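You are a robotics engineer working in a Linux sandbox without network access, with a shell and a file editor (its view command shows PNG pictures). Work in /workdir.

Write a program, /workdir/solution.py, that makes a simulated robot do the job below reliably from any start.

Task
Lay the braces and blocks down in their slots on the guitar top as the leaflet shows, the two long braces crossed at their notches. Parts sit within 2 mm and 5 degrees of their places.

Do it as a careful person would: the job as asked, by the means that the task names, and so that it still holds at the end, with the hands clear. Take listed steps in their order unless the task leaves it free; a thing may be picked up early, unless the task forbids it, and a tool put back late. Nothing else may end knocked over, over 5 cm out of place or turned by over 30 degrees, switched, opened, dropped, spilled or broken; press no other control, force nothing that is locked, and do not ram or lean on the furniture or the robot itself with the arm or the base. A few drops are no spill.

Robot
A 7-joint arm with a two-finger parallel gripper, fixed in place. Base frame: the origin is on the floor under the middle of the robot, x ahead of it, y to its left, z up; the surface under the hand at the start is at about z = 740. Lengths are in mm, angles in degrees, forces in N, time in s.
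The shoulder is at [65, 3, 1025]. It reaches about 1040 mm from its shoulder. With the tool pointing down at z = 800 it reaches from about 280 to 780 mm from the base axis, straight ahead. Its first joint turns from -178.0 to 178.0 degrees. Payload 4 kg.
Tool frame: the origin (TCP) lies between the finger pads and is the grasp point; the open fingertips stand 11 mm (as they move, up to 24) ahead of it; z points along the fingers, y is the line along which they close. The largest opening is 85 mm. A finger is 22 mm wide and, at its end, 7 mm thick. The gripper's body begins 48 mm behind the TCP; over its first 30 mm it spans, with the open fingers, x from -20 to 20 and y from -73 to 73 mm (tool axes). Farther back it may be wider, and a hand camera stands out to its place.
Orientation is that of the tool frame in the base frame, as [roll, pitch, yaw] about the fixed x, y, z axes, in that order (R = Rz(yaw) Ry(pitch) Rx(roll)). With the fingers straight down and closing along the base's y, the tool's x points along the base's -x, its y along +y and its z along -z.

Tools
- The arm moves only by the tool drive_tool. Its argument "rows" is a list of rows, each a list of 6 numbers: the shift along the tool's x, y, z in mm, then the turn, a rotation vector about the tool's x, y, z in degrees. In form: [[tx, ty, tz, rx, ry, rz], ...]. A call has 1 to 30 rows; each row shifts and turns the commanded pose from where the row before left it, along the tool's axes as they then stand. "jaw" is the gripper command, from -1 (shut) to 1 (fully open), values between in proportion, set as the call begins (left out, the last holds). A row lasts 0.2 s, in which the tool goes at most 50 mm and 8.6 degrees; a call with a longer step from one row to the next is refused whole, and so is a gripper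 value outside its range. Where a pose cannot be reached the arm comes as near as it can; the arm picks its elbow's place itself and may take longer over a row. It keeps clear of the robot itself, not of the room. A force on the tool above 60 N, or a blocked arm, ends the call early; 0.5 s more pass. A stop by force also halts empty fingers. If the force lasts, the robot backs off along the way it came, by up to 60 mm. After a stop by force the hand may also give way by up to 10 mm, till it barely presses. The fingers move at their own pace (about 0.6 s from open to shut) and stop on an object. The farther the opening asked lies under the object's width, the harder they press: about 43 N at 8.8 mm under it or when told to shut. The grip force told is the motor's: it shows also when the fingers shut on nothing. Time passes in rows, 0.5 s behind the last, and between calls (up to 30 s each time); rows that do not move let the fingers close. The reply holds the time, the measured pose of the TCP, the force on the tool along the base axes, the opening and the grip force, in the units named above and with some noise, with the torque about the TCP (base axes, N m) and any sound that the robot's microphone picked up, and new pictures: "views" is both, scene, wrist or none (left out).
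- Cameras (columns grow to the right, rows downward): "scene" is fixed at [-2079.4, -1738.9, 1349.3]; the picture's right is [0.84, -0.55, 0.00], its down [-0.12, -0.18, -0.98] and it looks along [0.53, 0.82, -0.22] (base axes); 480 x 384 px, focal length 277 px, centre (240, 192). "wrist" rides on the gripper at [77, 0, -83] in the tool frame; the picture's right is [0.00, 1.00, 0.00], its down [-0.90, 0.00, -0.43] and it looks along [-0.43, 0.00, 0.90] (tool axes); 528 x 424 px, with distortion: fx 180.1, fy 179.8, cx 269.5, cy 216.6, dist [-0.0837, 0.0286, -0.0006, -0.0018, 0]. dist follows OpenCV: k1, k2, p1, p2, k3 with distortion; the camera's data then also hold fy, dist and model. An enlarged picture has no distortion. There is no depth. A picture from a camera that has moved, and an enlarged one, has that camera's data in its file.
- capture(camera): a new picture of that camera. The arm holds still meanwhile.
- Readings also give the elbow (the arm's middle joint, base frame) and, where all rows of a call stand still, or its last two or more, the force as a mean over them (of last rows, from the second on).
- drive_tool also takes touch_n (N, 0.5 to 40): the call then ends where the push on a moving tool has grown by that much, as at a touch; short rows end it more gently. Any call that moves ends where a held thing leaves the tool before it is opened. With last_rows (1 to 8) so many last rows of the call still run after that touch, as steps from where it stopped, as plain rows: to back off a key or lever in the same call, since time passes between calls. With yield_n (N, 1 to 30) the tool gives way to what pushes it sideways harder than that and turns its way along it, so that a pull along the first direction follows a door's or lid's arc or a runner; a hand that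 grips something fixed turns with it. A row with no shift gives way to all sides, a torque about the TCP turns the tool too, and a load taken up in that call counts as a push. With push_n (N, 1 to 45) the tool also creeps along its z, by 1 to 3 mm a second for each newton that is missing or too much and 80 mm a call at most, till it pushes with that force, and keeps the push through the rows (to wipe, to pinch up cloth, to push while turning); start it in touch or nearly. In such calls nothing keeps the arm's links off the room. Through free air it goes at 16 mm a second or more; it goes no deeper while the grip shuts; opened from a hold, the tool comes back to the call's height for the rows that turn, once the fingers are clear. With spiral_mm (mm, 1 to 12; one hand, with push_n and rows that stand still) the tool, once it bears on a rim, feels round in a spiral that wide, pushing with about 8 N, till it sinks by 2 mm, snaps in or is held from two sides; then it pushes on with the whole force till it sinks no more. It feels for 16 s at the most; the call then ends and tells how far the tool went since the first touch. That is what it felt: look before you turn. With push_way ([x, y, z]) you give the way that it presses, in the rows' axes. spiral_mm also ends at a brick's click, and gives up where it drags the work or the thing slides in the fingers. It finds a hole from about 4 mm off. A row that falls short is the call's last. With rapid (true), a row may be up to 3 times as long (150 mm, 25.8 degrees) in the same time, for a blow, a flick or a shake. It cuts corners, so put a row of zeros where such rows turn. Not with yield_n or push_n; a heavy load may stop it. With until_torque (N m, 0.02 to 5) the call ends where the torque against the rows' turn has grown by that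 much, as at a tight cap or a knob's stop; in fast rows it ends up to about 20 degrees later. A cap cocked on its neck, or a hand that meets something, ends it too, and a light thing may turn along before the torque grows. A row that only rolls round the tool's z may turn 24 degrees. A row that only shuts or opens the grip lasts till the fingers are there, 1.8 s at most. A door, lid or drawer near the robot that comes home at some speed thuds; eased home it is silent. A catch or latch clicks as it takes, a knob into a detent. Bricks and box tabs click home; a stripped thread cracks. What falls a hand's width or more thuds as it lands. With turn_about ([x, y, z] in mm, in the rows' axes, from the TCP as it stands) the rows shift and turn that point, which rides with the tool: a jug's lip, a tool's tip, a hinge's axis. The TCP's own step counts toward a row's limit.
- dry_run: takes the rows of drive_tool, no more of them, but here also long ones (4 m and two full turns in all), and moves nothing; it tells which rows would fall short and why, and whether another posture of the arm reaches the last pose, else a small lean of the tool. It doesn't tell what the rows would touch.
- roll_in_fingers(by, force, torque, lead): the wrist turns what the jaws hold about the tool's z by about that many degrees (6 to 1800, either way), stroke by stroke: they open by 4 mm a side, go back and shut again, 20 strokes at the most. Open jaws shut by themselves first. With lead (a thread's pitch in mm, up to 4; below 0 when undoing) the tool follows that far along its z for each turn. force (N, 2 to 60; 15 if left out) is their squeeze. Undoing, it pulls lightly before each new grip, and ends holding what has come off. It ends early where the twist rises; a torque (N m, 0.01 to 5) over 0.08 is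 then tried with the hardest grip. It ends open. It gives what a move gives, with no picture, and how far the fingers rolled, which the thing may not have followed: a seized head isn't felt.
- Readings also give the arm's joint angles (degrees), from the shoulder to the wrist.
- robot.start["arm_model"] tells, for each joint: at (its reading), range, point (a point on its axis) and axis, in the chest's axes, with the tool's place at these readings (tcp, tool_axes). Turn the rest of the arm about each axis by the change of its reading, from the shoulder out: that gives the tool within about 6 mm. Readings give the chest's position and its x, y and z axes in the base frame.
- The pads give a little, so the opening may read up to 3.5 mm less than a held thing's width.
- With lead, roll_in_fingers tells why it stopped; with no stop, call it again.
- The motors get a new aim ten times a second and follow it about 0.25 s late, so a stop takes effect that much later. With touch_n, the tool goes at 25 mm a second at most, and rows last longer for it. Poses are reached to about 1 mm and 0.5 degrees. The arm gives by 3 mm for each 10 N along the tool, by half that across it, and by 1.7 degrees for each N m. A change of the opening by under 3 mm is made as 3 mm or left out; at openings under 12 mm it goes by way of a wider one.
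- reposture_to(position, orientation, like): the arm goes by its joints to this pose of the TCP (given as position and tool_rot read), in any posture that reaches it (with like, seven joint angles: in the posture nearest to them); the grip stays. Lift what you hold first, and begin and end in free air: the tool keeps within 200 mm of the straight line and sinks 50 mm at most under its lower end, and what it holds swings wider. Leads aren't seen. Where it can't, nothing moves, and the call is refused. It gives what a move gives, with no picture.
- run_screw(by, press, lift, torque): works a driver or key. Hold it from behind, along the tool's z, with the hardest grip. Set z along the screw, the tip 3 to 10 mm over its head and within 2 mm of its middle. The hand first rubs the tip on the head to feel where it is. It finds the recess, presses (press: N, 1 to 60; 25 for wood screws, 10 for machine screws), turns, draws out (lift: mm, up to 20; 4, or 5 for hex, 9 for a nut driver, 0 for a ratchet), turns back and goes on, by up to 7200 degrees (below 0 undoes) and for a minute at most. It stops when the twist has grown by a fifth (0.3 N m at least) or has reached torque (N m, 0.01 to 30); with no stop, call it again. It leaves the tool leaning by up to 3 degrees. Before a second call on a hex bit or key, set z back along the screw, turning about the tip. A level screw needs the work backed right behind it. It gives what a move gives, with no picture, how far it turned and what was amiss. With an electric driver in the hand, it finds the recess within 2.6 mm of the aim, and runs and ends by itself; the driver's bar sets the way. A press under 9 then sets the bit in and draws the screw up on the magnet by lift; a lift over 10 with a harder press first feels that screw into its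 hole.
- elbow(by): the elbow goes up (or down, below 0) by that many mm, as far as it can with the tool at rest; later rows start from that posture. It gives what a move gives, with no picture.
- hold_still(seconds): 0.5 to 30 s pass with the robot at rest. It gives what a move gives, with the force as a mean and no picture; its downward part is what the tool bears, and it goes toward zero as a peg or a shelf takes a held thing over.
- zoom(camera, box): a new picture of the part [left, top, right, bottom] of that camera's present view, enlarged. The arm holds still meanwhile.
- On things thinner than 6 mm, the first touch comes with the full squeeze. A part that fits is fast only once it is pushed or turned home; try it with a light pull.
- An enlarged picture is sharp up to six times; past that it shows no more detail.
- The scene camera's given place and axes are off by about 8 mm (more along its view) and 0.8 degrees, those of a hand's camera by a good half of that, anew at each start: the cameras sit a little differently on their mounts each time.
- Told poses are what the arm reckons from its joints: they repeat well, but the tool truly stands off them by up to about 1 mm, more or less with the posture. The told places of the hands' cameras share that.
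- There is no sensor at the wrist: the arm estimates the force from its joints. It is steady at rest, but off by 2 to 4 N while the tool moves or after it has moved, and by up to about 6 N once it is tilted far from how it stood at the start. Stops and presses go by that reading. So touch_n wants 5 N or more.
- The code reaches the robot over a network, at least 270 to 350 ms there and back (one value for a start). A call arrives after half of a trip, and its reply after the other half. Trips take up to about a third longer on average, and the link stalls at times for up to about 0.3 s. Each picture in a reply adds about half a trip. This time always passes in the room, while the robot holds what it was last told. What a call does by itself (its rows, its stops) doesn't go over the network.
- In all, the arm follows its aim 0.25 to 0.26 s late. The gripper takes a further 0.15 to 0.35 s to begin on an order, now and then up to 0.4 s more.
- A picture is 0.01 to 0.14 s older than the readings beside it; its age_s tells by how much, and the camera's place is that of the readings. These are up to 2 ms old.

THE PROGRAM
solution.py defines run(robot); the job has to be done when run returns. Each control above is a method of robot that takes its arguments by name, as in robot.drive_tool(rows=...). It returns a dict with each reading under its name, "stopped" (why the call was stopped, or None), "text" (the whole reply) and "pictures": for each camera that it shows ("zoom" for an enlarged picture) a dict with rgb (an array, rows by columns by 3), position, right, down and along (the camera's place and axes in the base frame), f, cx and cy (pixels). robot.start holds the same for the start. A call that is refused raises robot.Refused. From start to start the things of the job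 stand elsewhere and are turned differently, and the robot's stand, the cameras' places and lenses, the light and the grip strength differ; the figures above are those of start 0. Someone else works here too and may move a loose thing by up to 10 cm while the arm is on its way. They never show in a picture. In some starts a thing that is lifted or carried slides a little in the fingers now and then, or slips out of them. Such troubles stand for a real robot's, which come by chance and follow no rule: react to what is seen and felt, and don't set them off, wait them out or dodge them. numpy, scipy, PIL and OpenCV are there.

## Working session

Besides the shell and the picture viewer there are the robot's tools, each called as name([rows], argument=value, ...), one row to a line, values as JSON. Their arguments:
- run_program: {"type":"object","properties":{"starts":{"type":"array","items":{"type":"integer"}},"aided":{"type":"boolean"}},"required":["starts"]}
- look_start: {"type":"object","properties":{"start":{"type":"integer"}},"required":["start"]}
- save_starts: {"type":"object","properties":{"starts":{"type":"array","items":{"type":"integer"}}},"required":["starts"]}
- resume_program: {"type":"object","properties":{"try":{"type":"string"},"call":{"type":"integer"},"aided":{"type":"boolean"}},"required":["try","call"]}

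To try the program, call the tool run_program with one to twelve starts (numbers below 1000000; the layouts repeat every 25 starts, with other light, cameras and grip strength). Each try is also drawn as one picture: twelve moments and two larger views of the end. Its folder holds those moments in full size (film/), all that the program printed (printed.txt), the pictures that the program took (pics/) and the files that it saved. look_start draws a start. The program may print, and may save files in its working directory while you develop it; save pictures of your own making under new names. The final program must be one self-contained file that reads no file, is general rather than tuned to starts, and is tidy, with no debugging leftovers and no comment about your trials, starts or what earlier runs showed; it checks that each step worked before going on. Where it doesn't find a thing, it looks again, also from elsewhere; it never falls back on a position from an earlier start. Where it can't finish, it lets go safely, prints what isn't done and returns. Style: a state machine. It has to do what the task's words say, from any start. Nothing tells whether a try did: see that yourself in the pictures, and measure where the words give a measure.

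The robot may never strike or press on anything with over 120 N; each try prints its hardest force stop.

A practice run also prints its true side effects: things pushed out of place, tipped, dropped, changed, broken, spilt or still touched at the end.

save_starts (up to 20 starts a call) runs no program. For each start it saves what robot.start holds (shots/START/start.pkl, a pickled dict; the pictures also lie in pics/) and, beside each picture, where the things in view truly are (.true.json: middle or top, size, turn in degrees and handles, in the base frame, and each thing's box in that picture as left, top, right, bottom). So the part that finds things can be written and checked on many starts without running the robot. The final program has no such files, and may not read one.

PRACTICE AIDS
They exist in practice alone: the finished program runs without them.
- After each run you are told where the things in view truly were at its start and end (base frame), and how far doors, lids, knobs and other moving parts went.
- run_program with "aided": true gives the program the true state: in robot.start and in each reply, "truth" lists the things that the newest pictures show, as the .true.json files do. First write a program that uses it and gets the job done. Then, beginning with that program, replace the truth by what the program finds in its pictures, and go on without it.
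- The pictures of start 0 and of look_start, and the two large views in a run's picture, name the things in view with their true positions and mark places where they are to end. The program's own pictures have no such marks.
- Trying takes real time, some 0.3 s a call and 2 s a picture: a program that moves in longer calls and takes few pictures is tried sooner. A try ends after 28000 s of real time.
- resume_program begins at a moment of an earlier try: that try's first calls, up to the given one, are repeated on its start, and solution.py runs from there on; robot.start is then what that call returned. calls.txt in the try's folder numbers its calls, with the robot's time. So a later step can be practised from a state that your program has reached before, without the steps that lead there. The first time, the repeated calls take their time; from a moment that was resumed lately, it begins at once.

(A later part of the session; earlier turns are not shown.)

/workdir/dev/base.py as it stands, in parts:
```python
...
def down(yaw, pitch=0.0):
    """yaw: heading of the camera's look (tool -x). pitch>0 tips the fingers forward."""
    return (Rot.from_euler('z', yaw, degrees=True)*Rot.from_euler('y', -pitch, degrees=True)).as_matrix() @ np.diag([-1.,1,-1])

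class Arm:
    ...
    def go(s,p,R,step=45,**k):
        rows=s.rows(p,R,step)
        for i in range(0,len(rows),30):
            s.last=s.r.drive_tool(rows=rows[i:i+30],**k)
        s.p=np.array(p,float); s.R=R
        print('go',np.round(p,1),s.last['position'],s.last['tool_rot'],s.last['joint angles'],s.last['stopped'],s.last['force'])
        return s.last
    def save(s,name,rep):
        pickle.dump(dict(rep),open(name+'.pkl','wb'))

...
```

View /workdir/pics/a.png

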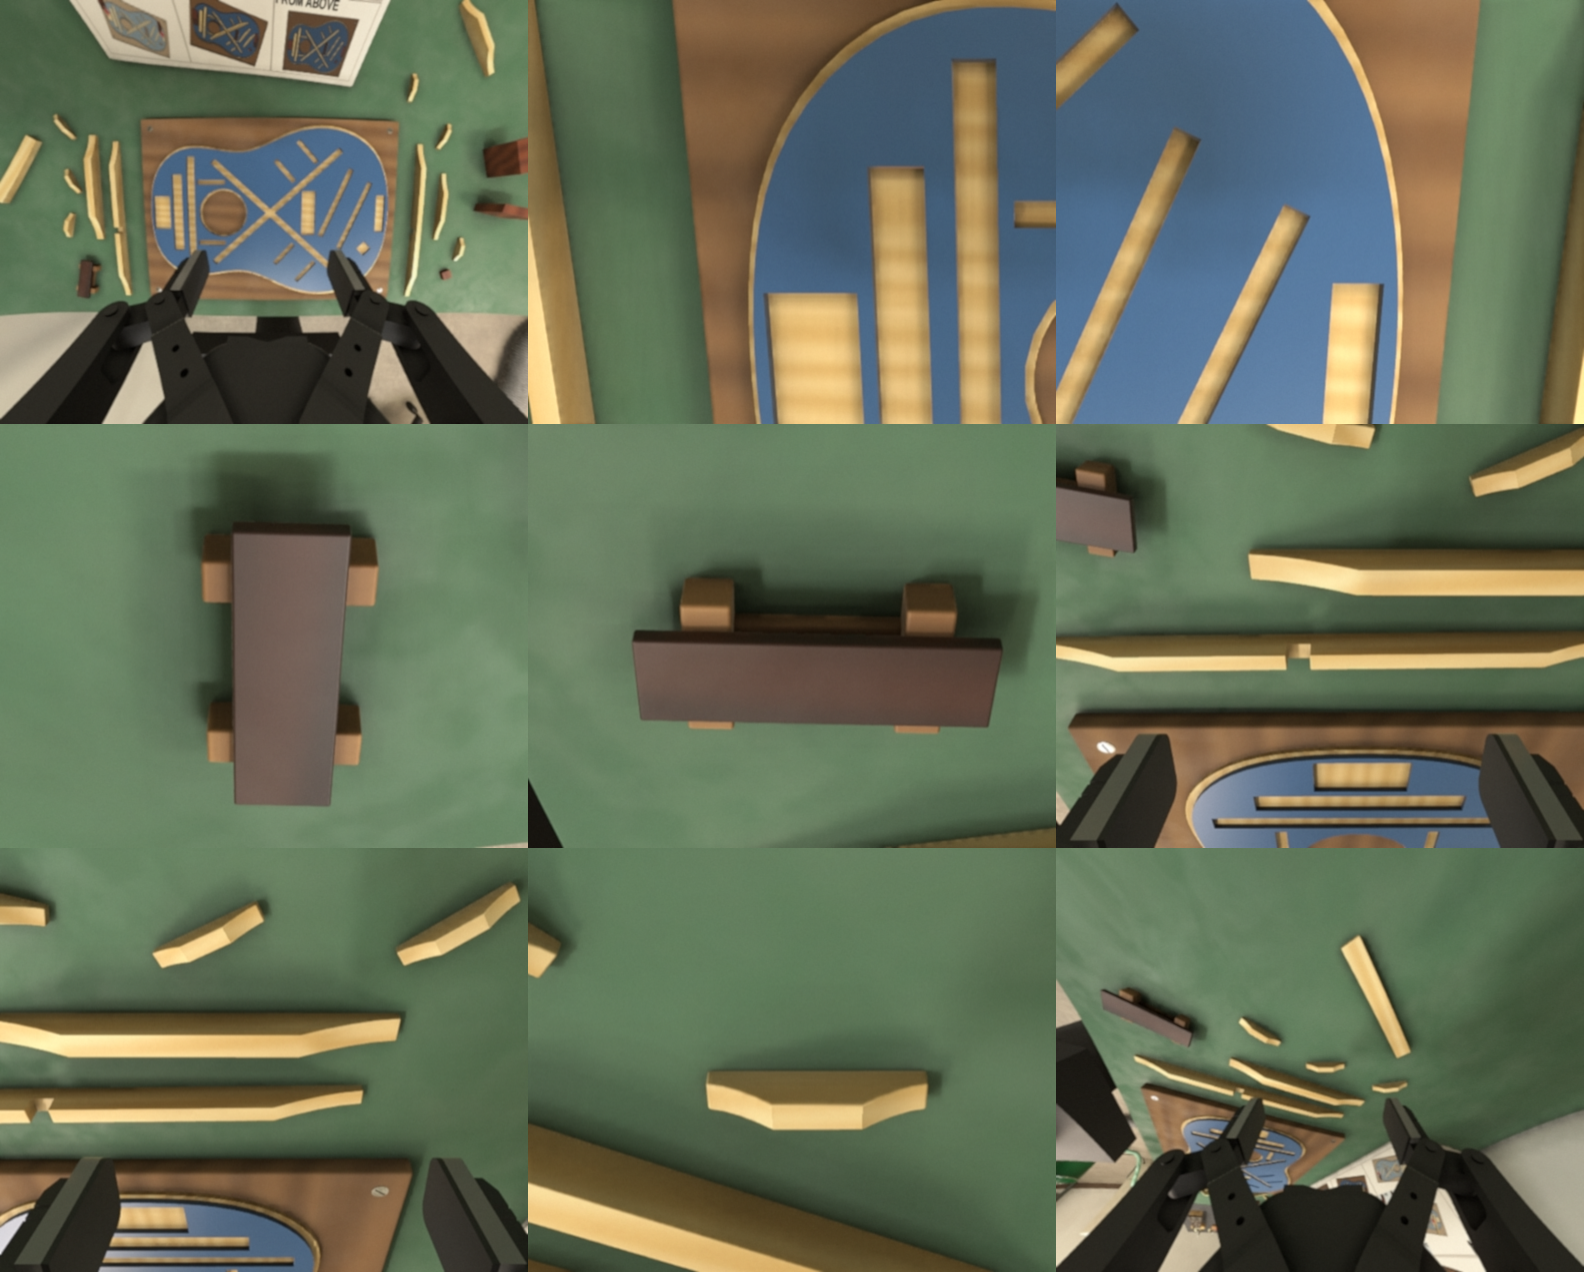

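```bash
cd /workdir; cat > dev/v0.py <<'EOF'
import numpy as np, cv2, pickle
from scipy.spatial.transform import Rotation as Rot
from scipy.ndimage import map_coordinates, gaussian_filter1d
class Cam:
    def __init__(s,pic):
        s.rgb=pic['rgb']; s.p0=np.array(pic['position'],float)
        A=np.array([pic['right'],pic['down'],pic['along']],float).T
        u,_,vt=np.linalg.svd(A); s.R0=u@vt
        s.f=np.array([pic['f'],pic.get('fy',pic['f'])]); s.c=np.array([pic['cx'],pic['cy']]); s.d=np.array(pic.get('dist',np.zeros(5)),float)
        s.fix(np.zeros(6))
    def fix(s,e,w=None):
        s.R=s.R0@Rot.from_rotvec(e[3:6],degrees=True).as_matrix(); s.p=s.p0+s.R0@e[:3]
        if w is not None:
            s.R=Rot.from_rotvec(w[3:6],degrees=True).as_matrix()@s.R; s.p=s.p+w[:3]
        return s
    def proj(s,P):
        c=(np.asarray(P,float)-s.p)@s.R; z=np.maximum(c[...,2],1e-3); x=c[...,0]/z; y=c[...,1]/z
        r=x*x+y*y; k=1+s.d[0]*r+s.d[1]*r*r
        return np.stack([x*k+2*s.d[2]*x*y+s.d[3]*(r+2*x*x), y*k+s.d[2]*(r+2*y*y)+2*s.d[3]*x*y],-1)*s.f+s.c
    def ortho(s,x0,x1,y0,y1,z,res):
        X,Y=np.meshgrid(np.arange(x0,x1,res),np.arange(y0,y1,res),indexing='ij')
        q=s.proj(np.stack([X,Y,X*0+z],-1)).astype(np.float32)
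        return cv2.remap(s.rgb,q[...,0]-.5,q[...,1]-.5,cv2.INTER_CUBIC)
def cams(path): return [Cam(list(r['pictures'].values())[0]) for r in pickle.load(open(path,'rb'))]
EOF
cat > dev/t1.py <<'EOF'
from v0 import *
c=Cam(pickle.load(open('../runs/004_start17/ztop.pkl','rb'))['pictures']['zoom'])
o=c.ortho(250,650,-230,300,757,0.4)
cv2.imwrite('../pics/a.png',o[:,:,::-1])
w=(o[...,0].astype(int)-o[...,2]>10).astype(np.uint8)
n,lab,st,_=cv2.connectedComponentsWithStats(w)
for i in range(1,n):
    if st[i,4]>500:
        p=np.argwhere(lab==i)*0.4+[250,-230]
        print(np.round(np.hstack(cv2.minAreaRect(p.astype(np.float32))),1))
for r in pickle.load(open('../runs/006_start17/cal.pkl','rb'))[:3]:
    print({k:v for k,v in list(r['pictures'].values())[0].items() if k in('f','cx','cy','fy','dist')}, list(r['pictures'].values())[0]['rgb'].shape)
EOF
cd dev; python3 t1.py
```

```text
[ 422.2 -128.6  202.8  314.    90. ]
[267.6 161.2 228.8   4.8  90. ]
[473.6  30.8 352.  440.    0. ]
[354.9 -27.6   7.2  45.4  48.1]
[456.2  22.4 215.2 214.   90. ]
[456.4 165.   12.4 186.4  90. ]
[386.4   9.6   7.5  45.4  47.7]
[ 394.9 -129.7   17.    18.4   45. ]
[456.4 188.4  16.  128.   90. ]
[ 451.8 -110.1    8.4  123.1   65.9]
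[405.4 131.   45.2   6.8  90. ]
[491.6 286.1 178.1  14.1   4.1]
[473.5 -76.7   8.6 123.1  65.9]
[456.5 111.3  78.3  79.2  45. ]
[456.2 -30.6  22.8  73.2  90. ]
[ 456.  -155.2   15.2   61.6   90. ]
[456.6 215.8  27.6  54.8  90. ]
[507.2 130.6  45.2   7.2  90. ]
[525.7   9.7  45.1   8.3  41.8]
[556.8 -27.8  45.6   8.   42.3]
[ 645.8 -203.4   14.8    7.6   90. ]
{'f': 180.1, 'cx': 269.5, 'cy': 216.6, 'fy': 179.8, 'dist': array([-0.0837,  0.0286, -0.0006, -0.0018,  0.    ])} (424, 528, 3)
{'f': 644.5, 'cx': 525.7, 'cy': 403.5} (425, 528, 3)
{'f': 641.4, 'cx': 34.1, 'cy': 403.5} (425, 528, 3)
```

View /workdir/pics/a.png

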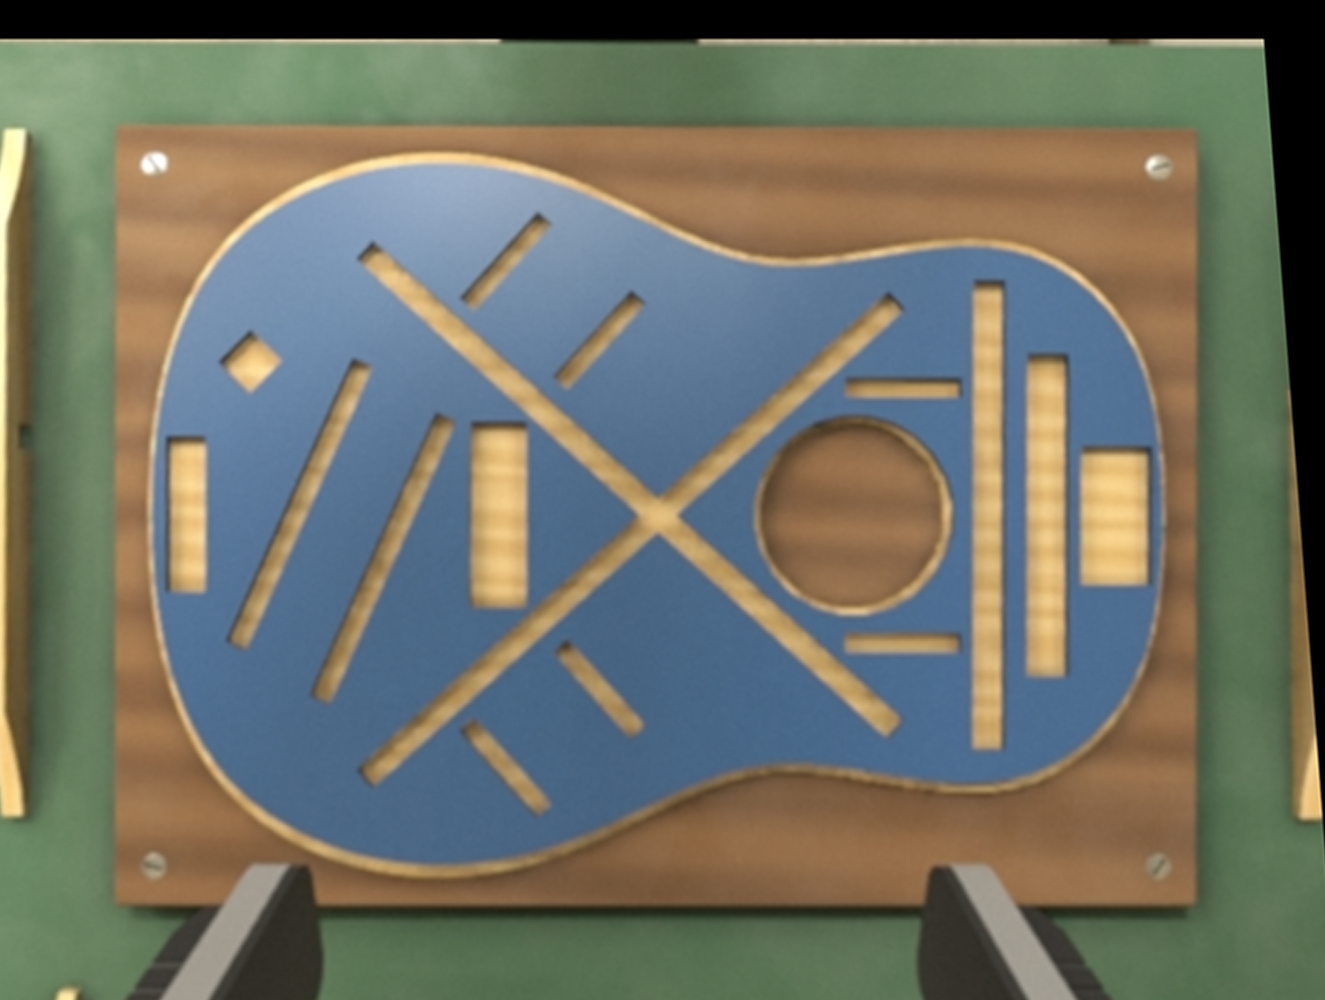

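```bash
cd /workdir/dev; cat > t2.py <<'EOF'
from v0 import *
from scipy.optimize import least_squares
S=dict(lower=(11,-10,-42,292,11),upper=(-11,-10,42,292,11),strip=(0,162,0,132,18),thick=(0,138,0,192,14),neck=(0,191,0,57,30),tail=(0,-197,0,64,17),plate=(0,-66,0,76,24),cleat=(-64,-170,45,19,19),
 t1=(-5,-149,-24,127,10),t2=(18,-114.5,-24,127,10),s1=(-53,102,90,48,9),s2=(53,102,90,48,9),s3=(-106,-63,-42,48,9),s4=(-73,-24.5,-42,48,9),s5=(73,-24.5,42,48,9),s6=(105,-63,42,48,9))
names=list(S); G=np.array([S[k] for k in names],float)
C=cams('../runs/006_start17/cal.pkl')
import sys
use=[i for i in range(len(C)) if i%5]
def pts(G,B,k,side,t,bot):
    g=G[k]; a=np.radians(g[:,2]+B[3]); d=np.stack([np.cos(a),np.sin(a)],-1); n=np.stack([-d[:,1],d[:,0]],-1)
    b=np.radians(B[3]); c=g[:,:2]@np.array([[np.cos(b),np.sin(b)],[-np.sin(b),np.cos(b)]])+B[:2]
    sg=np.where(side%2,-1,1)[:,None]; lg=(side<2)[:,None]
    out=np.where(lg,n,d)*sg; tan=np.where(lg,d,n)
    p=c+out*np.where(lg,g[:,4:5],g[:,3:4])/2+tan*t[:,None]
    return np.c_[p,B[2]-bot*B[4]],np.c_[out,0*t],np.c_[tan,0*t]
K=[];SD=[];T=[]
for k,g in enumerate(G):
    for sd in range(4):
        h=(g[3] if sd<2 else g[4])/2-2.5
        for t in np.linspace(-h,h,max(3,int(h*2/3))):
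            if k<2 and sd<2 and abs(t-(-15 if k==0 else 15))<10: continue
            K.append(k);SD.append(sd);T.append(t)
K,SD,T=map(np.array,(K,SD,T))
def unpack(x): return x[:6],x[6:11],x[11:13],x[13:13+80].reshape(16,5),x[93:].reshape(-1,6)
x=np.r_[np.zeros(6),456,33,752,0,3,0,0,G.ravel(),np.zeros(48)]
ch={i:(C[i].rgb[...,0].astype(float)-C[i].rgb[...,2]) for i in use}
for it,rng in enumerate([6,4,2.5,1.5,1.2,1.2]):
    e,B,px,g,W=unpack(x); obs=[]
    for i in use:
        c=C[i].fix(e,W[i//5]); P,o,tn=pts(g,B,K,SD,T,0*T); bot=(((c.p-P)*o).sum(1)<0)*1.
        P,o,tn=pts(g,B,K,SD,T,bot); q=c.proj(P); t2=c.proj(P+tn)-q; n=np.c_[-t2[:,1],t2[:,0]]; n/=np.linalg.norm(n,axis=1)[:,None]
        sc=((c.proj(P+o)-q)*n).sum(1); n*=np.sign(sc)[:,None]; sc=abs(sc)
        ok=(q[:,0]>12)&(q[:,0]<516)&(q[:,1]>12)&(q[:,1]<412)
        R=int(rng*np.median(sc[ok]))+3; s=np.arange(-R,R+.1,.5)
        Q=q[ok,None]+n[ok,None]*s[None,:,None]-.5
        pr=map_coordinates(ch[i],[Q[...,1],Q[...,0]],order=1,mode='nearest'); gr=-gaussian_filter1d(pr,2,order=1,axis=1)
        j=gr[:,1:-1].argmax(1)+1; r=np.arange(len(j)); a,b,d=gr[r,j-1],gr[r,j],gr[r,j+1]
        off=s[j]+.5*np.clip(.5*(a-d)/(a-2*b+d-1e-9),-1,1); good=(b>5)&(pr[r,np.minimum(j+8,len(s)-1)]<0)
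        idx=np.where(ok)[0][good]; obs.append((i,idx,bot[idx],q[idx]+n[idx]*off[good,None],n[idx],sc[idx]))
    def res(x,det=False):
        e,B,px,g,W=unpack(x); out=[]
        for i,idx,bot,q,n,sc in obs:
            c=C[i].fix(e,W[i//5]); P,_,_=pts(g,B,K[idx],SD[idx],T[idx],bot)
            out.append(((c.proj(P)+px-q)*n).sum(1))
        if det: return out
        return np.r_[np.concatenate(out),(W/([.3]*3+[.03]*3)).ravel()*2,e/20,(g[:,:3]-G[:,:3]).ravel()*(.01 if it>1 else 10),(g[:,3:]-G[:,3:]).ravel()*(.01 if it>1 else 10),g[2:7,0].sum()*100,(g[0,1]-g[1,1])*0,(g[2,1]-162)*100,(g[4,0]-g[5,0])*100]
    x=least_squares(res,x,loss='soft_l1',f_scale=1,max_nfev=8).x
    print(it,np.median(abs(np.concatenate(res(x,True)))),sum(len(o[1]) for o in obs))
e,B,px,g,W=unpack(x); np.set_printoptions(precision=2,suppress=True)
print(e,B,px)
for n,r in zip(names,g): print(n,r)
print(W); print(np.array([np.median(abs(r)) for r in res(x,True)]))
np.save('g17.npy',x)
EOF
time python3 t2.py
```

```text
0 1.3925289429277172 5733
1 0.769213360125218 6535
2 0.2609402613730647 6622
3 0.22447759360868264 8098
4 0.17589791337782895 8097
5 0.17439035888591137 8121
[  0.39  -2.14 -10.84  -0.13   0.13   0.08] [452.29  31.62 761.24  -0.15   2.51] [-0.42 -0.3 ]
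lower [ 10.14  -8.29 -48.   292.61  10.18]
upper [-10.09  -8.37  48.01 292.95  10.24]
strip [  0.01 162.     0.02 132.14  17.01]
thick [ -0.06 138.08   0.01 192.16  13.12]
neck [  0.02 189.78  -0.08  56.81  28.64]
tail [   0.02 -189.73   -0.06   63.73   16.54]
plate [  0.02 -62.27  -0.01  75.74  23.37]
cleat [ -62.33 -163.72   45.28   18.74   18.66]
t1 [  -3.99 -143.6   -24.    126.96    9.46]
t2 [  18.06 -109.43  -24.01  126.99    9.27]
s1 [-52.09 103.15  90.03  47.81   8.29]
s2 [ 52.16 103.09  90.03  47.77   8.04]
s3 [-103.32  -59.26  -42.01   47.73    8.32]
s4 [-71.13 -21.11 -42.01  47.84   8.11]
s5 [ 71.12 -21.1   42.07  47.56   8.24]
s6 [103.35 -59.19  42.06  47.77   8.23]
[[ 0.21  0.07  0.21  0.01 -0.03  0.01]
 [-0.02 -0.12  0.13 -0.01 -0.01  0.01]
 [-0.05 -0.01  0.28 -0.   -0.01 -0.  ]
 [-0.66  0.08  0.55 -0.01 -0.03  0.01]
 [ 0.11  0.14 -0.26  0.01 -0.01  0.01]
 [ 0.53 -0.39 -0.12 -0.   -0.02 -0.01]
 [ 0.07  0.01 -0.75 -0.04 -0.01 -0.  ]
 [-0.53 -0.27 -0.29 -0.02 -0.06 -0.01]]
[0.11 0.15 0.12 0.14 0.18 0.1  0.14 0.18 0.08 0.13 0.22 0.2  0.32 0.33
 0.23 0.28 0.12 0.13 0.18 0.14 0.16 0.19 0.23 0.16 0.24 0.36 0.27 0.4
 0.25 0.15 0.29 0.2 ]
real	0m15.925s
user	0m20.367s
sys	0m0.335s
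```

```bash
cd /workdir; python3 -c "
import pickle,numpy as np
from scipy.spatial.transform import Rotation as Rot
for s in range(25):
    d=pickle.load(open(f'shots/{s}/start.pkl','rb')); w=d['pictures']['wrist']; R=Rot.from_euler('xyz',d['tool_rot'],degrees=True).as_matrix()
    m=d['arm_model']
    print(s,np.round(R.T@(w['position']-np.array(d['position'])),0),np.round(R.T@w['along'],2),w['f'],w['cx'],w['cy'],w['dist'][:2],w['rgb'].shape[:2],d['chest position'][2],m['point'][0])
" | cut -c1-150
cat dev/base.py > solution.py; cat >> solution.py <<'EOF'
def run(robot):
    a=Arm(robot); log=[]
    r=robot.reposture_to(position=[400,37,1000],orientation=[180,0,0],like=[0,20,0,90,0,70,0])
    a.p=np.array([400,37,1000.]); a.R=down(180)
    Z=[[0]*6]
    def show(t,r): print(t,r['time_s'],r['position'],r['tool_rot'],r['force'],r.get('mean force'),r['opening'],r['gripper_force'],r['stopped'])
    for j in (0.5,0,-0.25,-0.5,-0.6,-0.7,-0.8,-0.9,-1,-0.9,-0.8,-0.7,-0.6):
        show('jaw %.2f'%j,robot.drive_tool(rows=Z*3,jaw=j))
    a.go([480,-370+90*0,900],down(180)) if 0 else None
    def touch(t):
        r=robot.drive_tool(rows=[[0,0,2,0,0,0]]*30,touch_n=6); show(t,r)
        show('   hold',robot.drive_tool(rows=Z*2))
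        return r
    def at(p):
        r=robot.drive_tool(rows=Z); a.p=np.array(r['position']); a.go([a.p[0],a.p[1],830],down(180)); a.go([p[0],p[1],830],down(180)); a.go(p,down(180))
    for j in (-1,-0.7,-0.4,0,1):
        at([330,-420,790]); robot.drive_tool(rows=Z*4,jaw=j); touch('table %.1f'%j)
    at([452+75,31+40,800]); robot.drive_tool(rows=Z*4,jaw=-1); touch('mat')
    at([452+125,31+190,800]); touch('board')
    at([452+75,31+40,790])
    for i in range(26): show('press',robot.drive_tool(rows=[[0,0,0.5 if i>2 else 1.5,0,0,0]]+Z*2))
    at([452+75,31+40,800])
    for d in ([.3,0,0,0,0,0],)*4+([-.3,0,0,0,0,0],)*4+([0,.3,0,0,0,0],)*4+([0,-.3,0,0,0,0],)*4+([0,0,0,0,0,.1],)*4+([0,0,0,0,0,-.1],)*4:
        r=robot.drive_tool(rows=[d]+Z); show('step %s'%d,r)
    print('.'*2500)
EOF
sed -i "s/^        print('go'.*$//" solution.py
```

```text
0 [ 76.   0. -84.] [-0.43  0.    0.9 ] 180.1 269.5 216.6 [-0.0837  0.0286] (424, 528) 1024.7 [60.0, 0.0, -128.4]
1 [ 77.   0. -84.] [-0.43 -0.    0.9 ] 180.1 269.5 216.6 [-0.0837  0.0286] (424, 528) 1024.7 [60.0, 0.0, -128.4]
2 [ 77.   0. -83.] [-0.43  0.    0.9 ] 180.1 269.5 216.6 [-0.0837  0.0286] (424, 528) 1024.8 [60.0, 0.0, -128.4]
3 [ 77.   1. -84.] [-0.43  0.    0.9 ] 180.1 269.5 216.6 [-0.0837  0.0286] (424, 528) 1024.9 [60.0, 0.0, -128.4]
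4 [ 77.  -0. -82.] [-0.43  0.    0.9 ] 180.1 269.5 216.6 [-0.0837  0.0286] (424, 528) 1024.8 [60.0, 0.0, -128.4]
5 [ 77.   0. -84.] [-0.43 -0.    0.9 ] 180.1 269.5 216.6 [-0.0837  0.0286] (424, 528) 1024.8 [60.0, 0.0, -128.4]
6 [ 76.  -0. -84.] [-0.43 -0.    0.9 ] 180.1 269.5 216.6 [-0.0837  0.0286] (424, 528) 1024.8 [60.0, 0.0, -128.4]
7 [ 76.  -0. -83.] [-0.43  0.    0.9 ] 180.1 269.5 216.6 [-0.0837  0.0286] (424, 528) 1024.8 [60.0, 0.0, -128.4]
8 [ 76.  -0. -83.] [-0.43  0.    0.9 ] 180.1 269.5 216.6 [-0.0837  0.0286] (424, 528) 1024.7 [60.0, 0.0, -128.4]
9 [ 77.   0. -83.] [-0.43  0.    0.9 ] 180.1 269.5 216.6 [-0.0837  0.0286] (424, 528) 1025.0 [60.0, 0.0, -128.4]
10 [ 76.   0. -84.] [-0.43  0.    0.9 ] 180.1 269.5 216.6 [-0.0837  0.0286] (424, 528) 1024.7 [60.0, 0.0, -128.4]
11 [ 77.   0. -83.] [-0.43  0.    0.9 ] 180.1 269.5 216.6 [-0.0837  0.0286] (424, 528) 1025.0 [60.0, 0.0, -128.4]
12 [ 77.  -0. -84.] [-0.43 -0.    0.9 ] 180.1 269.5 216.6 [-0.0837  0.0286] (424, 528) 1024.6 [60.0, 0.0, -128.4]
13 [ 77.   1. -83.] [-0.43 -0.    0.9 ] 180.1 269.5 216.6 [-0.0837  0.0286] (424, 528) 1024.8 [60.0, 0.0, -128.4]
14 [ 77.  -1. -83.] [-0.43  0.    0.9 ] 180.1 269.5 216.6 [-0.0837  0.0286] (424, 528) 1024.8 [60.0, 0.0, -128.4]
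15 [ 77.  -1. -84.] [-0.43  0.    0.9 ] 180.1 269.5 216.6 [-0.0837  0.0286] (424, 528) 1024.7 [60.0, 0.0, -128.4]
16 [ 75.  -0. -80.] [-0.43  0.    0.9 ] 180.1 269.5 216.6 [-0.0837  0.0286] (424, 528) 1024.8 [60.0, 0.0, -128.4]
17 [ 78.  -0. -84.] [-0.43 -0.    0.9 ] 180.1 269.5 216.6 [-0.0837  0.0286] (424, 528) 1024.9 [60.0, 0.0, -128.4]
18 [ 76.   1. -84.] [-0.43 -0.    0.9 ] 180.1 269.5 216.6 [-0.0837  0.0286] (424, 528) 1024.9 [60.0, 0.0, -128.4]
19 [ 76.   0. -83.] [-0.43 -0.    0.9 ] 180.1 269.5 216.6 [-0.0837  0.0286] (424, 528) 1024.8 [60.0, 0.0, -128.4]
20 [ 76.  -0. -83.] [-0.43 -0.    0.9 ] 180.1 269.5 216.6 [-0.0837  0.0286] (424, 528) 1025.1 [60.0, 0.0, -128.4]
21 [ 77.  -0. -83.] [-0.43  0.    0.9 ] 180.1 269.5 216.6 [-0.0837  0.0286] (424, 528) 1024.8 [60.0, 0.0, -128.4]
22 [ 78.   0. -84.] [-0.43  0.    0.9 ] 180.1 269.5 216.6 [-0.0837  0.0286] (424, 528) 1024.7 [60.0, 0.0, -128.4]
23 [ 77.   0. -83.] [-0.43  0.    0.9 ] 180.1 269.5 216.6 [-0.0837  0.0286] (424, 528) 1024.6 [60.0, 0.0, -128.4]
24 [ 77.  -1. -84.] [-0.43  0.    0.9 ] 180.1 269.5 216.6 [-0.0837  0.0286] (424, 528) 1024.8 [60.0, 0.0, -128.4]
```

run_program(starts=[17], aided=true)

```text
start 17: the program ran to its end; ended at 194 s after 120 calls; force stops 0; side effects: none; picture: runs/007_start17/film.png
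truly, at the start (base frame, mm): long lower brace middle [435.0, 311.0, 748.0], turned 1.0 degrees; long upper brace middle [434.0, -237.0, 748.0], turned 0.0 degrees; thick brace middle [496.0, 355.0, 749.0], turned 0.0 degrees; tone bar middle [465.0, -285.0, 747.0], turned 178.0 degrees; tone bar middle [748.0, -314.0, 747.0], turned 32.0 degrees; short brace middle [383.0, -332.0, 745.0], turned -10.0 degrees; short brace middle [427.0, 412.0, 745.0], turned -15.0 degrees; short brace middle [594.0, -281.0, 745.0], turned -22.0 degrees; short brace middle [509.0, 398.0, 745.0], turned 25.0 degrees; short brace middle [677.0, -216.0, 745.0], turned -6.0 degrees; short brace middle [605.0, 402.0, 745.0], turned 35.0 degrees; flat strip middle [528.0, 489.0, 744.0], turned 148.0 degrees; neck block middle [550.0, -380.0, 760.0], turned -164.0 degrees; tail block middle [458.0, -388.0, 760.0], turned -103.0 degrees; bridge plate middle [325.0, 385.0, 752.0], turned -11.0 degrees; square cleat middle [332.0, -312.0, 743.0], turned -68.0 degrees
truly, at the end (base frame, mm): long lower brace middle [435.0, 311.0, 748.0], turned 1.0 degrees; long upper brace middle [434.0, -237.0, 748.0], turned 0.0 degrees; thick brace middle [496.0, 355.0, 749.0], turned 0.0 degrees; neck block middle [550.0, -380.0, 760.0], turned -164.0 degrees; tail block middle [458.0, -388.0, 760.0], turned -103.0 degrees; bridge plate middle [325.0, 385.0, 752.0], turned -11.0 degrees; square cleat middle [332.0, -312.0, 743.0], turned -68.0 degrees; bracing leaflet middle [792.0, 92.0, 873.0], turned -96.0 degrees; plate rest middle [325.0, 385.0, 745.0], turned -11.0 degrees
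................................................................................................................................................................................................................................................................................................................................................................................................................................................................................................................................................................................................................................................................................................................................................................................................................................................................................................................................................................................................................................................................................................................................................................................................................................................................................................................................................................................................................................................................................................................................................................................................................................................................................................................................................................................................................................................................................................................................................................................................................................................................................................................................................................................................................................................................................................................................................................................................................................................................................................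...................................................................................................
```

```bash
cd /workdir; grep -v '^\.\.\.' runs/007_start17/printed.txt | sed 's/None//g; s/, / /g' | awk 'NR<=13{print $1,$2,$(NF-1),$NF; next} {print}' | cut -c1-130 | awk '!/^press/ || NR%2==0'
```

```text
jaw 0.50 63.9 0.1
jaw 0.00 42.2 0.0
jaw -0.25 32.0 0.0
jaw -0.50 21.1 0.0
jaw -0.60 17.3 0.1
jaw -0.70 13.3 0.0
jaw -0.80 8.5 0.0
jaw -0.90 3.1 0.2
jaw -1.00 0.0 28.4
jaw -0.90 4.1 0.1
jaw -0.80 8.2 0.2
jaw -0.70 12.9 0.1
jaw -0.60 16.7 0.1
table -1.0 44.5 [329.3 -419.4 763.9] [180.0 0.0 -0.1] [-0.4 0.2 1.0]  0.0 28.0 stopped in row 17: the force on the tool changed by
   hold 45.7 [329.4 -419.5 763.9] [180.0 -0.1 -0.1] [-0.3 0.0 0.3] [-0.36 0.02 0.35] 0.0 28.4 
table -0.7 55.9 [330.0 -419.8 764.2] [180.0 0.0 -0.1] [-0.4 -0.1 3.1]  12.9 0.1 stopped in row 16: the force on the tool changed b
   hold 57.2 [330.2 -419.9 764.2] [180.0 -0.1 0.0] [-0.2 -0.5 2.4] [-0.22 -0.42 2.45] 12.9 0.0 
table -0.4 67.2 [329.9 -420.0 763.9] [180.0 0.0 0.0] [0.5 0.8 1.9]  25.8 0.0 stopped in row 15: the force on the tool changed by a
   hold 68.4 [329.9 -420.1 764.0] [180.0 -0.1 0.0] [0.6 0.6 1.4] [0.59 0.61 1.31] 25.8 0.0 
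table 0.0 78.9 [330.0 -419.7 762.0] [180.0 0.0 0.0] [-0.5 0.8 1.9]  42.8 0.0 stopped in row 16: the force on the tool changed by a
   hold 80.2 [330.0 -419.8 762.0] [180.0 -0.1 0.0] [-0.3 0.5 1.3] [-0.31 0.49 1.32] 42.8 0.0 
table 1.0 92.1 [330.0 -420.6 750.8] [180.0 0.0 0.0] [-0.3 0.5 2.8]  84.7 0.4 stopped in row 22: the force on the tool changed by a
   hold 93.4 [330.1 -420.7 750.8] [180.0 0.0 0.0] [-0.4 0.5 2.5] [-0.37 0.49 2.62] 84.7 0.2 
mat 105.5 [526.8 72.0 782.3] [-180.0 0.0 -0.1] [-0.4 0.6 0.8]  0.0 27.9 stopped in row 12: the force on the tool changed by as muc
   hold 106.8 [527.1 72.0 782.3] [-180.0 0.0 -0.1] [0.2 0.6 0.1] [0.09 0.63 0.17] 0.0 28.0 
board 117.0 [576.5 220.8 775.8] [-180.0 0.0 -0.1] [-0.6 -0.5 1.2]  0.0 28.3 stopped in row 15: the force on the tool changed by as
   hold 118.3 [576.7 220.9 775.8] [-180.0 0.0 -0.1] [-0.1 -0.3 0.5] [-0.1 -0.36 0.5] 0.0 27.7 
press 124.6 [527.3 70.5 788.9] [-180.0 0.0 -0.1] [0.0 -1.2 -1.4] [0.01 -1.25 -1.35] 0.0 28.3 
press 127.5 [527.3 70.7 785.7] [-180.0 0.0 -0.1] [0.3 0.5 0.4] [0.31 0.53 0.39] 0.0 28.1 
press 130.3 [527.3 70.6 784.9] [-180.0 0.0 -0.1] [1.1 -0.3 1.0] [1.04 -0.26 0.92] 0.0 28.0 
press 133.2 [527.5 70.6 784.0] [-180.0 0.0 -0.1] [0.7 -1.5 0.0] [0.69 -1.51 -0.01] 0.0 28.2 
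press 136.0 [527.2 70.6 782.8] [-180.0 0.0 -0.1] [0.3 -0.6 0.1] [0.34 -0.64 0.04] 0.0 27.9 
press 138.9 [527.3 70.6 782.3] [-180.0 0.0 -0.1] [-0.2 -0.4 3.0] [-0.22 -0.34 2.77] 0.0 27.4 
press 141.7 [527.3 70.6 782.3] [-180.0 0.0 -0.1] [-0.8 -0.5 5.0] [-0.82 -0.46 4.91] 0.0 27.6 
press 144.6 [527.3 70.6 782.3] [-180.0 0.0 -0.1] [-1.4 -0.5 6.9] [-1.42 -0.54 6.92] 0.0 28.4 
press 147.4 [527.3 70.6 782.3] [-180.0 0.0 -0.1] [-1.9 -0.7 8.8] [-1.94 -0.65 8.88] 0.0 27.9 
press 150.3 [527.3 70.6 782.3] [-180.0 0.0 -0.1] [-2.5 -0.8 10.8] [-2.46 -0.74 10.79] 0.0 27.6 
press 153.1 [527.3 70.6 782.3] [-180.0 0.0 -0.1] [-3.0 -0.8 12.8] [-3.05 -0.84 12.8] 0.0 27.7 
press 155.9 [527.3 70.6 782.3] [-180.0 0.0 -0.1] [-3.6 -1.0 14.8] [-3.63 -0.96 14.75] 0.0 27.6 
press 158.8 [527.3 70.6 782.3] [-180.0 -0.1 -0.1] [-4.2 -1.1 16.7] [-4.24 -1.06 16.77] 0.0 27.8 
step [0.3 0 0 0 0 0] 165.7 [527.4 71.0 791.2] [-180.0 0.0 -0.1] [-0.4 -1.7 0.1]  0.0 27.9 
step [0.3 0 0 0 0 0] 167.0 [527.4 71.0 791.3] [-180.0 0.0 -0.1] [-0.3 -1.7 0.1]  0.0 28.1 
step [0.3 0 0 0 0 0] 168.2 [527.4 71.0 791.3] [-180.0 0.0 -0.1] [-0.3 -1.7 0.1]  0.0 28.2 
step [0.3 0 0 0 0 0] 169.4 [527.4 71.0 791.3] [-180.0 0.0 -0.1] [-0.3 -1.7 0.1]  0.0 28.6 
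step [-0.3 0 0 0 0 0] 170.7 [527.4 71.0 791.3] [-180.0 0.0 -0.1] [-0.3 -1.6 0.2]  0.0 27.5 
step [-0.3 0 0 0 0 0] 171.9 [527.4 71.0 791.3] [-180.0 0.0 -0.1] [-0.3 -1.6 0.2]  0.0 27.7 
step [-0.3 0 0 0 0 0] 173.1 [527.4 71.0 791.3] [-180.0 0.0 -0.1] [-0.3 -1.6 0.2]  0.0 28.5 
step [-0.3 0 0 0 0 0] 174.4 [527.4 71.0 791.3] [-180.0 0.0 -0.1] [-0.3 -1.7 0.2]  0.0 27.8 
step [0 0.3 0 0 0 0] 175.6 [527.4 71.0 791.3] [-180.0 0.0 -0.1] [-0.3 -1.6 0.2]  0.0 28.3 
step [0 0.3 0 0 0 0] 176.8 [527.4 71.0 791.3] [-180.0 0.0 -0.1] [-0.3 -1.7 0.2]  0.0 28.7 
step [0 0.3 0 0 0 0] 178.1 [527.1 70.0 791.4] [-180.0 0.0 -0.1] [-0.1 0.0 0.2]  0.0 27.5 
step [0 0.3 0 0 0 0] 179.3 [527.1 70.0 791.4] [-180.0 0.0 -0.1] [0.0 -0.1 0.2]  0.0 27.9 
step [0 -0.3 0 0 0 0] 180.5 [527.1 70.0 791.4] [-180.0 0.0 -0.1] [-0.1 -0.1 0.2]  0.0 28.2 
step [0 -0.3 0 0 0 0] 181.7 [527.1 70.0 791.4] [-180.0 0.0 -0.1] [-0.1 -0.1 0.2]  0.0 28.2 
step [0 -0.3 0 0 0 0] 182.9 [527.4 71.1 791.2] [-180.0 0.0 -0.1] [0.8 0.4 0.1]  0.0 28.0 
step [0 -0.3 0 0 0 0] 184.1 [527.4 71.0 791.2] [-180.0 0.0 -0.1] [0.8 0.4 0.2]  0.0 27.7 
step [0 0 0 0 0 0.1] 185.3 [527.4 71.0 791.2] [-180.0 0.0 -0.1] [0.8 0.4 0.1]  0.0 28.5 
step [0 0 0 0 0 0.1] 186.5 [527.4 71.0 791.2] [-180.0 0.0 -0.1] [0.8 0.3 0.1]  0.0 28.0 
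step [0 0 0 0 0 0.1] 187.8 [527.4 71.0 791.2] [-180.0 0.0 -0.1] [0.8 0.4 0.1]  0.0 27.5 
step [0 0 0 0 0 0.1] 189.0 [527.4 71.1 791.2] [180.0 0.0 -0.6] [1.0 -0.1 1.0]  0.0 28.6 
step [0 0 0 0 0 -0.1] 190.2 [527.4 71.0 791.2] [180.0 0.0 -0.6] [1.0 -0.1 0.9]  0.0 27.8 
step [0 0 0 0 0 -0.1] 191.4 [527.0 71.0 792.1] [180.0 -0.1 -0.1] [1.3 0.0 0.8]  0.0 28.0 
step [0 0 0 0 0 -0.1] 192.6 [526.9 71.0 791.9] [180.0 0.0 -0.1] [1.3 -0.1 0.8]  0.0 27.9 
step [0 0 0 0 0 -0.1] 193.9 [526.9 71.0 792.0] [180.0 0.0 -0.1] [1.2 -0.1 0.7]  0.0 28.0 
```

```bash
cd /workdir/dev; sed -e 's/^use=.*/use=list(range(len(C)))\nF0=[c.f.copy() for c in C]/' \
 -e 's/c=C\[i\].fix(e,W\[i\/\/5\]);/c=C[i].fix(e,W[i\/\/5]); c.f=F0[i]*(1+px[0]\/100);/g' -e 's/c.proj(P)+px-q/c.proj(P)+px[1]-q/' \
 -e 's/e\/20,/e\/20,(B[2]-758.4)*float(sys.argv[1]),/' -e 's/456,33,752,0,3/452,32,758.4,0,3/' -e 's/(11,-10,-42/(10,-8.3,-48/; s/(-11,-10,42/(-10,-8.3,48/; s/0,-197,0/0,-190,0/; s/0,-66,0/0,-62,0/; s/-64,-170/-62,-163.5/; s/-5,-149/-4,-143.6/; s/18,-114.5/18,-109.4/; s/-63,/-59,/g; s/-24.5/-21/g; s/106/103/; s/105/103/; s/73,/71,/g' -e 's/np.zeros(6),452/0.4,-2,-8,0,0,0,452/' t2.py > t3.py; python3 t3.py 30 | tail -30 | grep -v '^ \['; cat > t4.py <<'EOF'
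from v0 import *
x=np.load('g17.npy'); e=x[:6]; B=x[6:11]; k=x[11]
C=cams('../runs/006_start17/cal.pkl'); L=pickle.load(open('../runs/006_start17/cal.pkl','rb'))
M=[]
for r,c in zip(L[::5],C[::5]):
    R=Rot.from_euler('xyz',r['tool_rot'],degrees=True).as_matrix(); M.append(np.r_[R.T@(c.p0-r['position']),np.degrees(np.arcsin((R.T@c.R0)[0,2]))])
print(np.mean(M,0),np.std(M,0))
def ortho(c,z,res=.5):
    U,V=np.meshgrid(np.arange(-200,200,res),np.arange(-260,260,res),indexing='ij'); b=np.radians(B[3])
    P=np.stack([B[0]+U*np.cos(b)-V*np.sin(b),B[1]+U*np.sin(b)+V*np.cos(b),U*0+z],-1); q=c.proj(P).astype(np.float32)
    return cv2.remap(c.rgb,q[...,0]-.5,q[...,1]-.5,cv2.INTER_LINEAR)
for c in C: c.fix(e); c.f=c.f*(1+k/100)
o=ortho(C[0],752).astype(int); m=(o[...,0]-o[...,1]>-5)
for row in (o[100:200].mean(0),): g=np.diff(row[:,0]-row[:,1]); print('v',(g[50:120].argmax()+50.5)*.5-260,(g[920:990].argmin()+920.5)*.5-260)
col=o[:,480:560].mean(1); g=np.diff(col[:,0]-col[:,1]); print('u',(g[50:110].argmax()+50.5)*.5-200,(g[690:750].argmin()+690.5)*.5-200)
o=ortho(C[0],758.4).astype(int); m=(o[...,2]-o[...,0]>10)
print([(int(v),round((np.where(m[:,int((v+260)*2)])[0].max())*.5-200)) for v in (-200,-190,-170,-150,-120,-90,-60,-30,0,30,55,80,110,135,160,180,195,203)])
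print(np.where(m[380:420].any(0))[0][[0,-1]]*.5-260)
EOF
python3 t4.py
```

```text
4 0.15082827732114423 16554
5 0.1512204591580165 16547
[ 0.8  -2.46 -6.59 -0.11  0.09  0.12] [452.27  30.93 758.4   -0.2    2.37] [-0.06  0.04]
lower [ 10.06  -7.43 -48.01 291.06  10.12]
upper [-10.2   -7.71  48.01 291.32  10.17]
strip [ -0.   162.     0.   131.42  16.9 ]
thick [ -0.06 138.2    0.   191.12  13.05]
neck [  0.02 189.66  -0.06  56.53  28.44]
tail [   0.02 -187.92   -0.07   63.41   16.26]
plate [  0.02 -61.19  -0.02  75.34  23.25]
cleat [ -61.98 -162.11   45.28   18.52   18.56]
t1 [  -4.   -142.1   -24.    126.22    9.4 ]
t2 [  17.96 -108.12  -24.01  126.27    9.23]
s1 [-51.83 103.43  90.01  47.49   8.24]
s2 [ 51.9  103.37  90.03  47.47   8.02]
s3 [-102.84  -58.19  -41.99   47.41    8.28]
s4 [-70.8  -20.22 -42.02  47.53   8.08]
s5 [ 70.79 -20.21  42.1   47.29   8.19]
s6 [102.84 -58.11  42.1   47.45   8.2 ]
[[ 0.01  0.15  0.04  0.01 -0.01  0.  ]
[0.14 0.1  0.13 0.14 0.13 0.13 0.17 0.08 0.14 0.18 0.14 0.07 0.15 0.24
 0.24 0.14 0.32 0.27 0.24 0.31 0.17 0.11 0.12 0.16 0.12 0.18 0.12 0.18
 0.22 0.15 0.13 0.25 0.31 0.3  0.32 0.12 0.19 0.18 0.25 0.22]
[ 76.71217129  -0.14115744 -83.57992874 -25.47973662] [0.64411231 0.4790179  0.17399149 0.0586886 ]
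v -220.25 226.75
u -160.75 159.75
[(-200, 28), (-190, 72), (-170, 106), (-150, 122), (-120, 136), (-90, 140), (-60, 138), (-30, 130), (0, 117), (30, 104), (55, 100), (80, 102), (110, 106), (135, 108), (160, 102), (180, 88), (195, 68), (203, 47)]
[-201.5  207. ]
```

```bash
cd /workdir/dev; cat > t5.py <<'EOF'
from v0 import *
np.set_printoptions(precision=2,suppress=True,linewidth=150)
x=np.load('g17.npy'); W=x[93:].reshape(-1,6)
for f in ('cal','parts'):
    L=pickle.load(open(f'../runs/006_start17/{f}.pkl','rb')); n=5 if f=='cal' else 2
    for i,r in enumerate(L[::n][:8]):
        c=Cam(r['pictures']['wrist']); R=Rot.from_euler('xyz',r['tool_rot'],degrees=True).as_matrix()
        M=R.T@c.R0; N=Rot.from_euler('y',-25.5,degrees=True).as_matrix()@np.array([[0,-1,0],[1,0,0],[0,0,1.]])
        d=R.T@(c.p0-r['position'])
        print(d,R@(d-[76.7,0,-83.5]),Rot.from_matrix(N.T@M).as_rotvec(degrees=True),W[i,:3] if f=='cal' else '',r['tool_rot'])
EOF
python3 t5.py
```

```text
[ 76.12  -0.45 -83.74] [-0.63  0.45  0.03] [ 0.02  0.09 -0.  ] [0.01 0.15 0.04] [180.0, -20.1, 0.2]
[ 76.82   0.52 -83.65] [-0.47 -0.24  0.18] [0.1  0.   0.03] [-0.07  0.19 -0.01] [-179.8, -19.9, -70.0]
[ 77.55   0.43 -83.2 ] [-0.99 -0.07 -0.15] [-0.01 -0.02  0.02] [-0.14 -0.05  0.32] [180.0, -10.0, -150.1]
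[ 76.11  -0.1  -83.55] [-0.59  0.1   0.1 ] [0.08 0.05 0.05] [0.25 0.17 0.31] [-179.9, 5.0, 0.1]
[ 77.05  -1.06 -83.56] [-0.89  0.65  0.18] [-0.08  0.07  0.08] [ 0.03 -0.06 -0.4 ] [179.9, -20.3, 70.1]
[ 77.77  -0.35 -83.47] [-1.1   0.23 -0.03] [-0.06 -0.07  0.03] [ 0.01 -0.05 -0.22] [179.9, -0.1, 149.9]
[ 76.19  -0.26 -83.72] [-0.55  0.26  0.09] [0.04 0.03 0.03] [ 0.23 -0.18 -0.34] [179.9, -14.9, 0.1]
[ 76.09   0.14 -83.75] [-0.65 -0.14  0.09] [0.06 0.01 0.02] [-0.29 -0.08  0.05] [179.9, -14.9, 0.1]
[ 76.06  -0.03 -83.19] [-0.69  0.15 -0.14] [0.05 0.02 0.1 ]  [-179.7, 14.8, -9.9]
[ 76.49  -0.97 -83.65] [-0.99 -0.    0.2 ] [-0.03  0.04  0.05]  [180.0, 15.0, 80.2]
[ 76.77  -0.89 -83.65] [-0.89  0.11  0.13] [-0.05  0.01 -0.02]  [179.9, 14.9, 89.8]
[ 76.75  -0.72 -83.34] [-0.72  0.01 -0.17] [-0.04 -0.04  0.06]  [179.9, 14.9, 89.9]
[ 77.45  -0.84 -83.63] [-1.08  0.33 -0.07] [-0.06  0.02  0.01]  [-179.9, 14.9, 114.9]
[ 77.    -0.78 -83.23] [-0.79  0.19 -0.34] [-0.06  0.02  0.02]  [179.9, 14.8, 92.2]
[ 76.19  -0.65 -83.13] [-0.83  0.29 -0.23] [0.01 0.   0.05]  [-180.0, 14.2, 28.4]
[ 76.29  -0.52 -83.41] [-0.61  0.26  0.01] [0.01 0.05 0.04]  [179.7, 13.8, 28.3]
```

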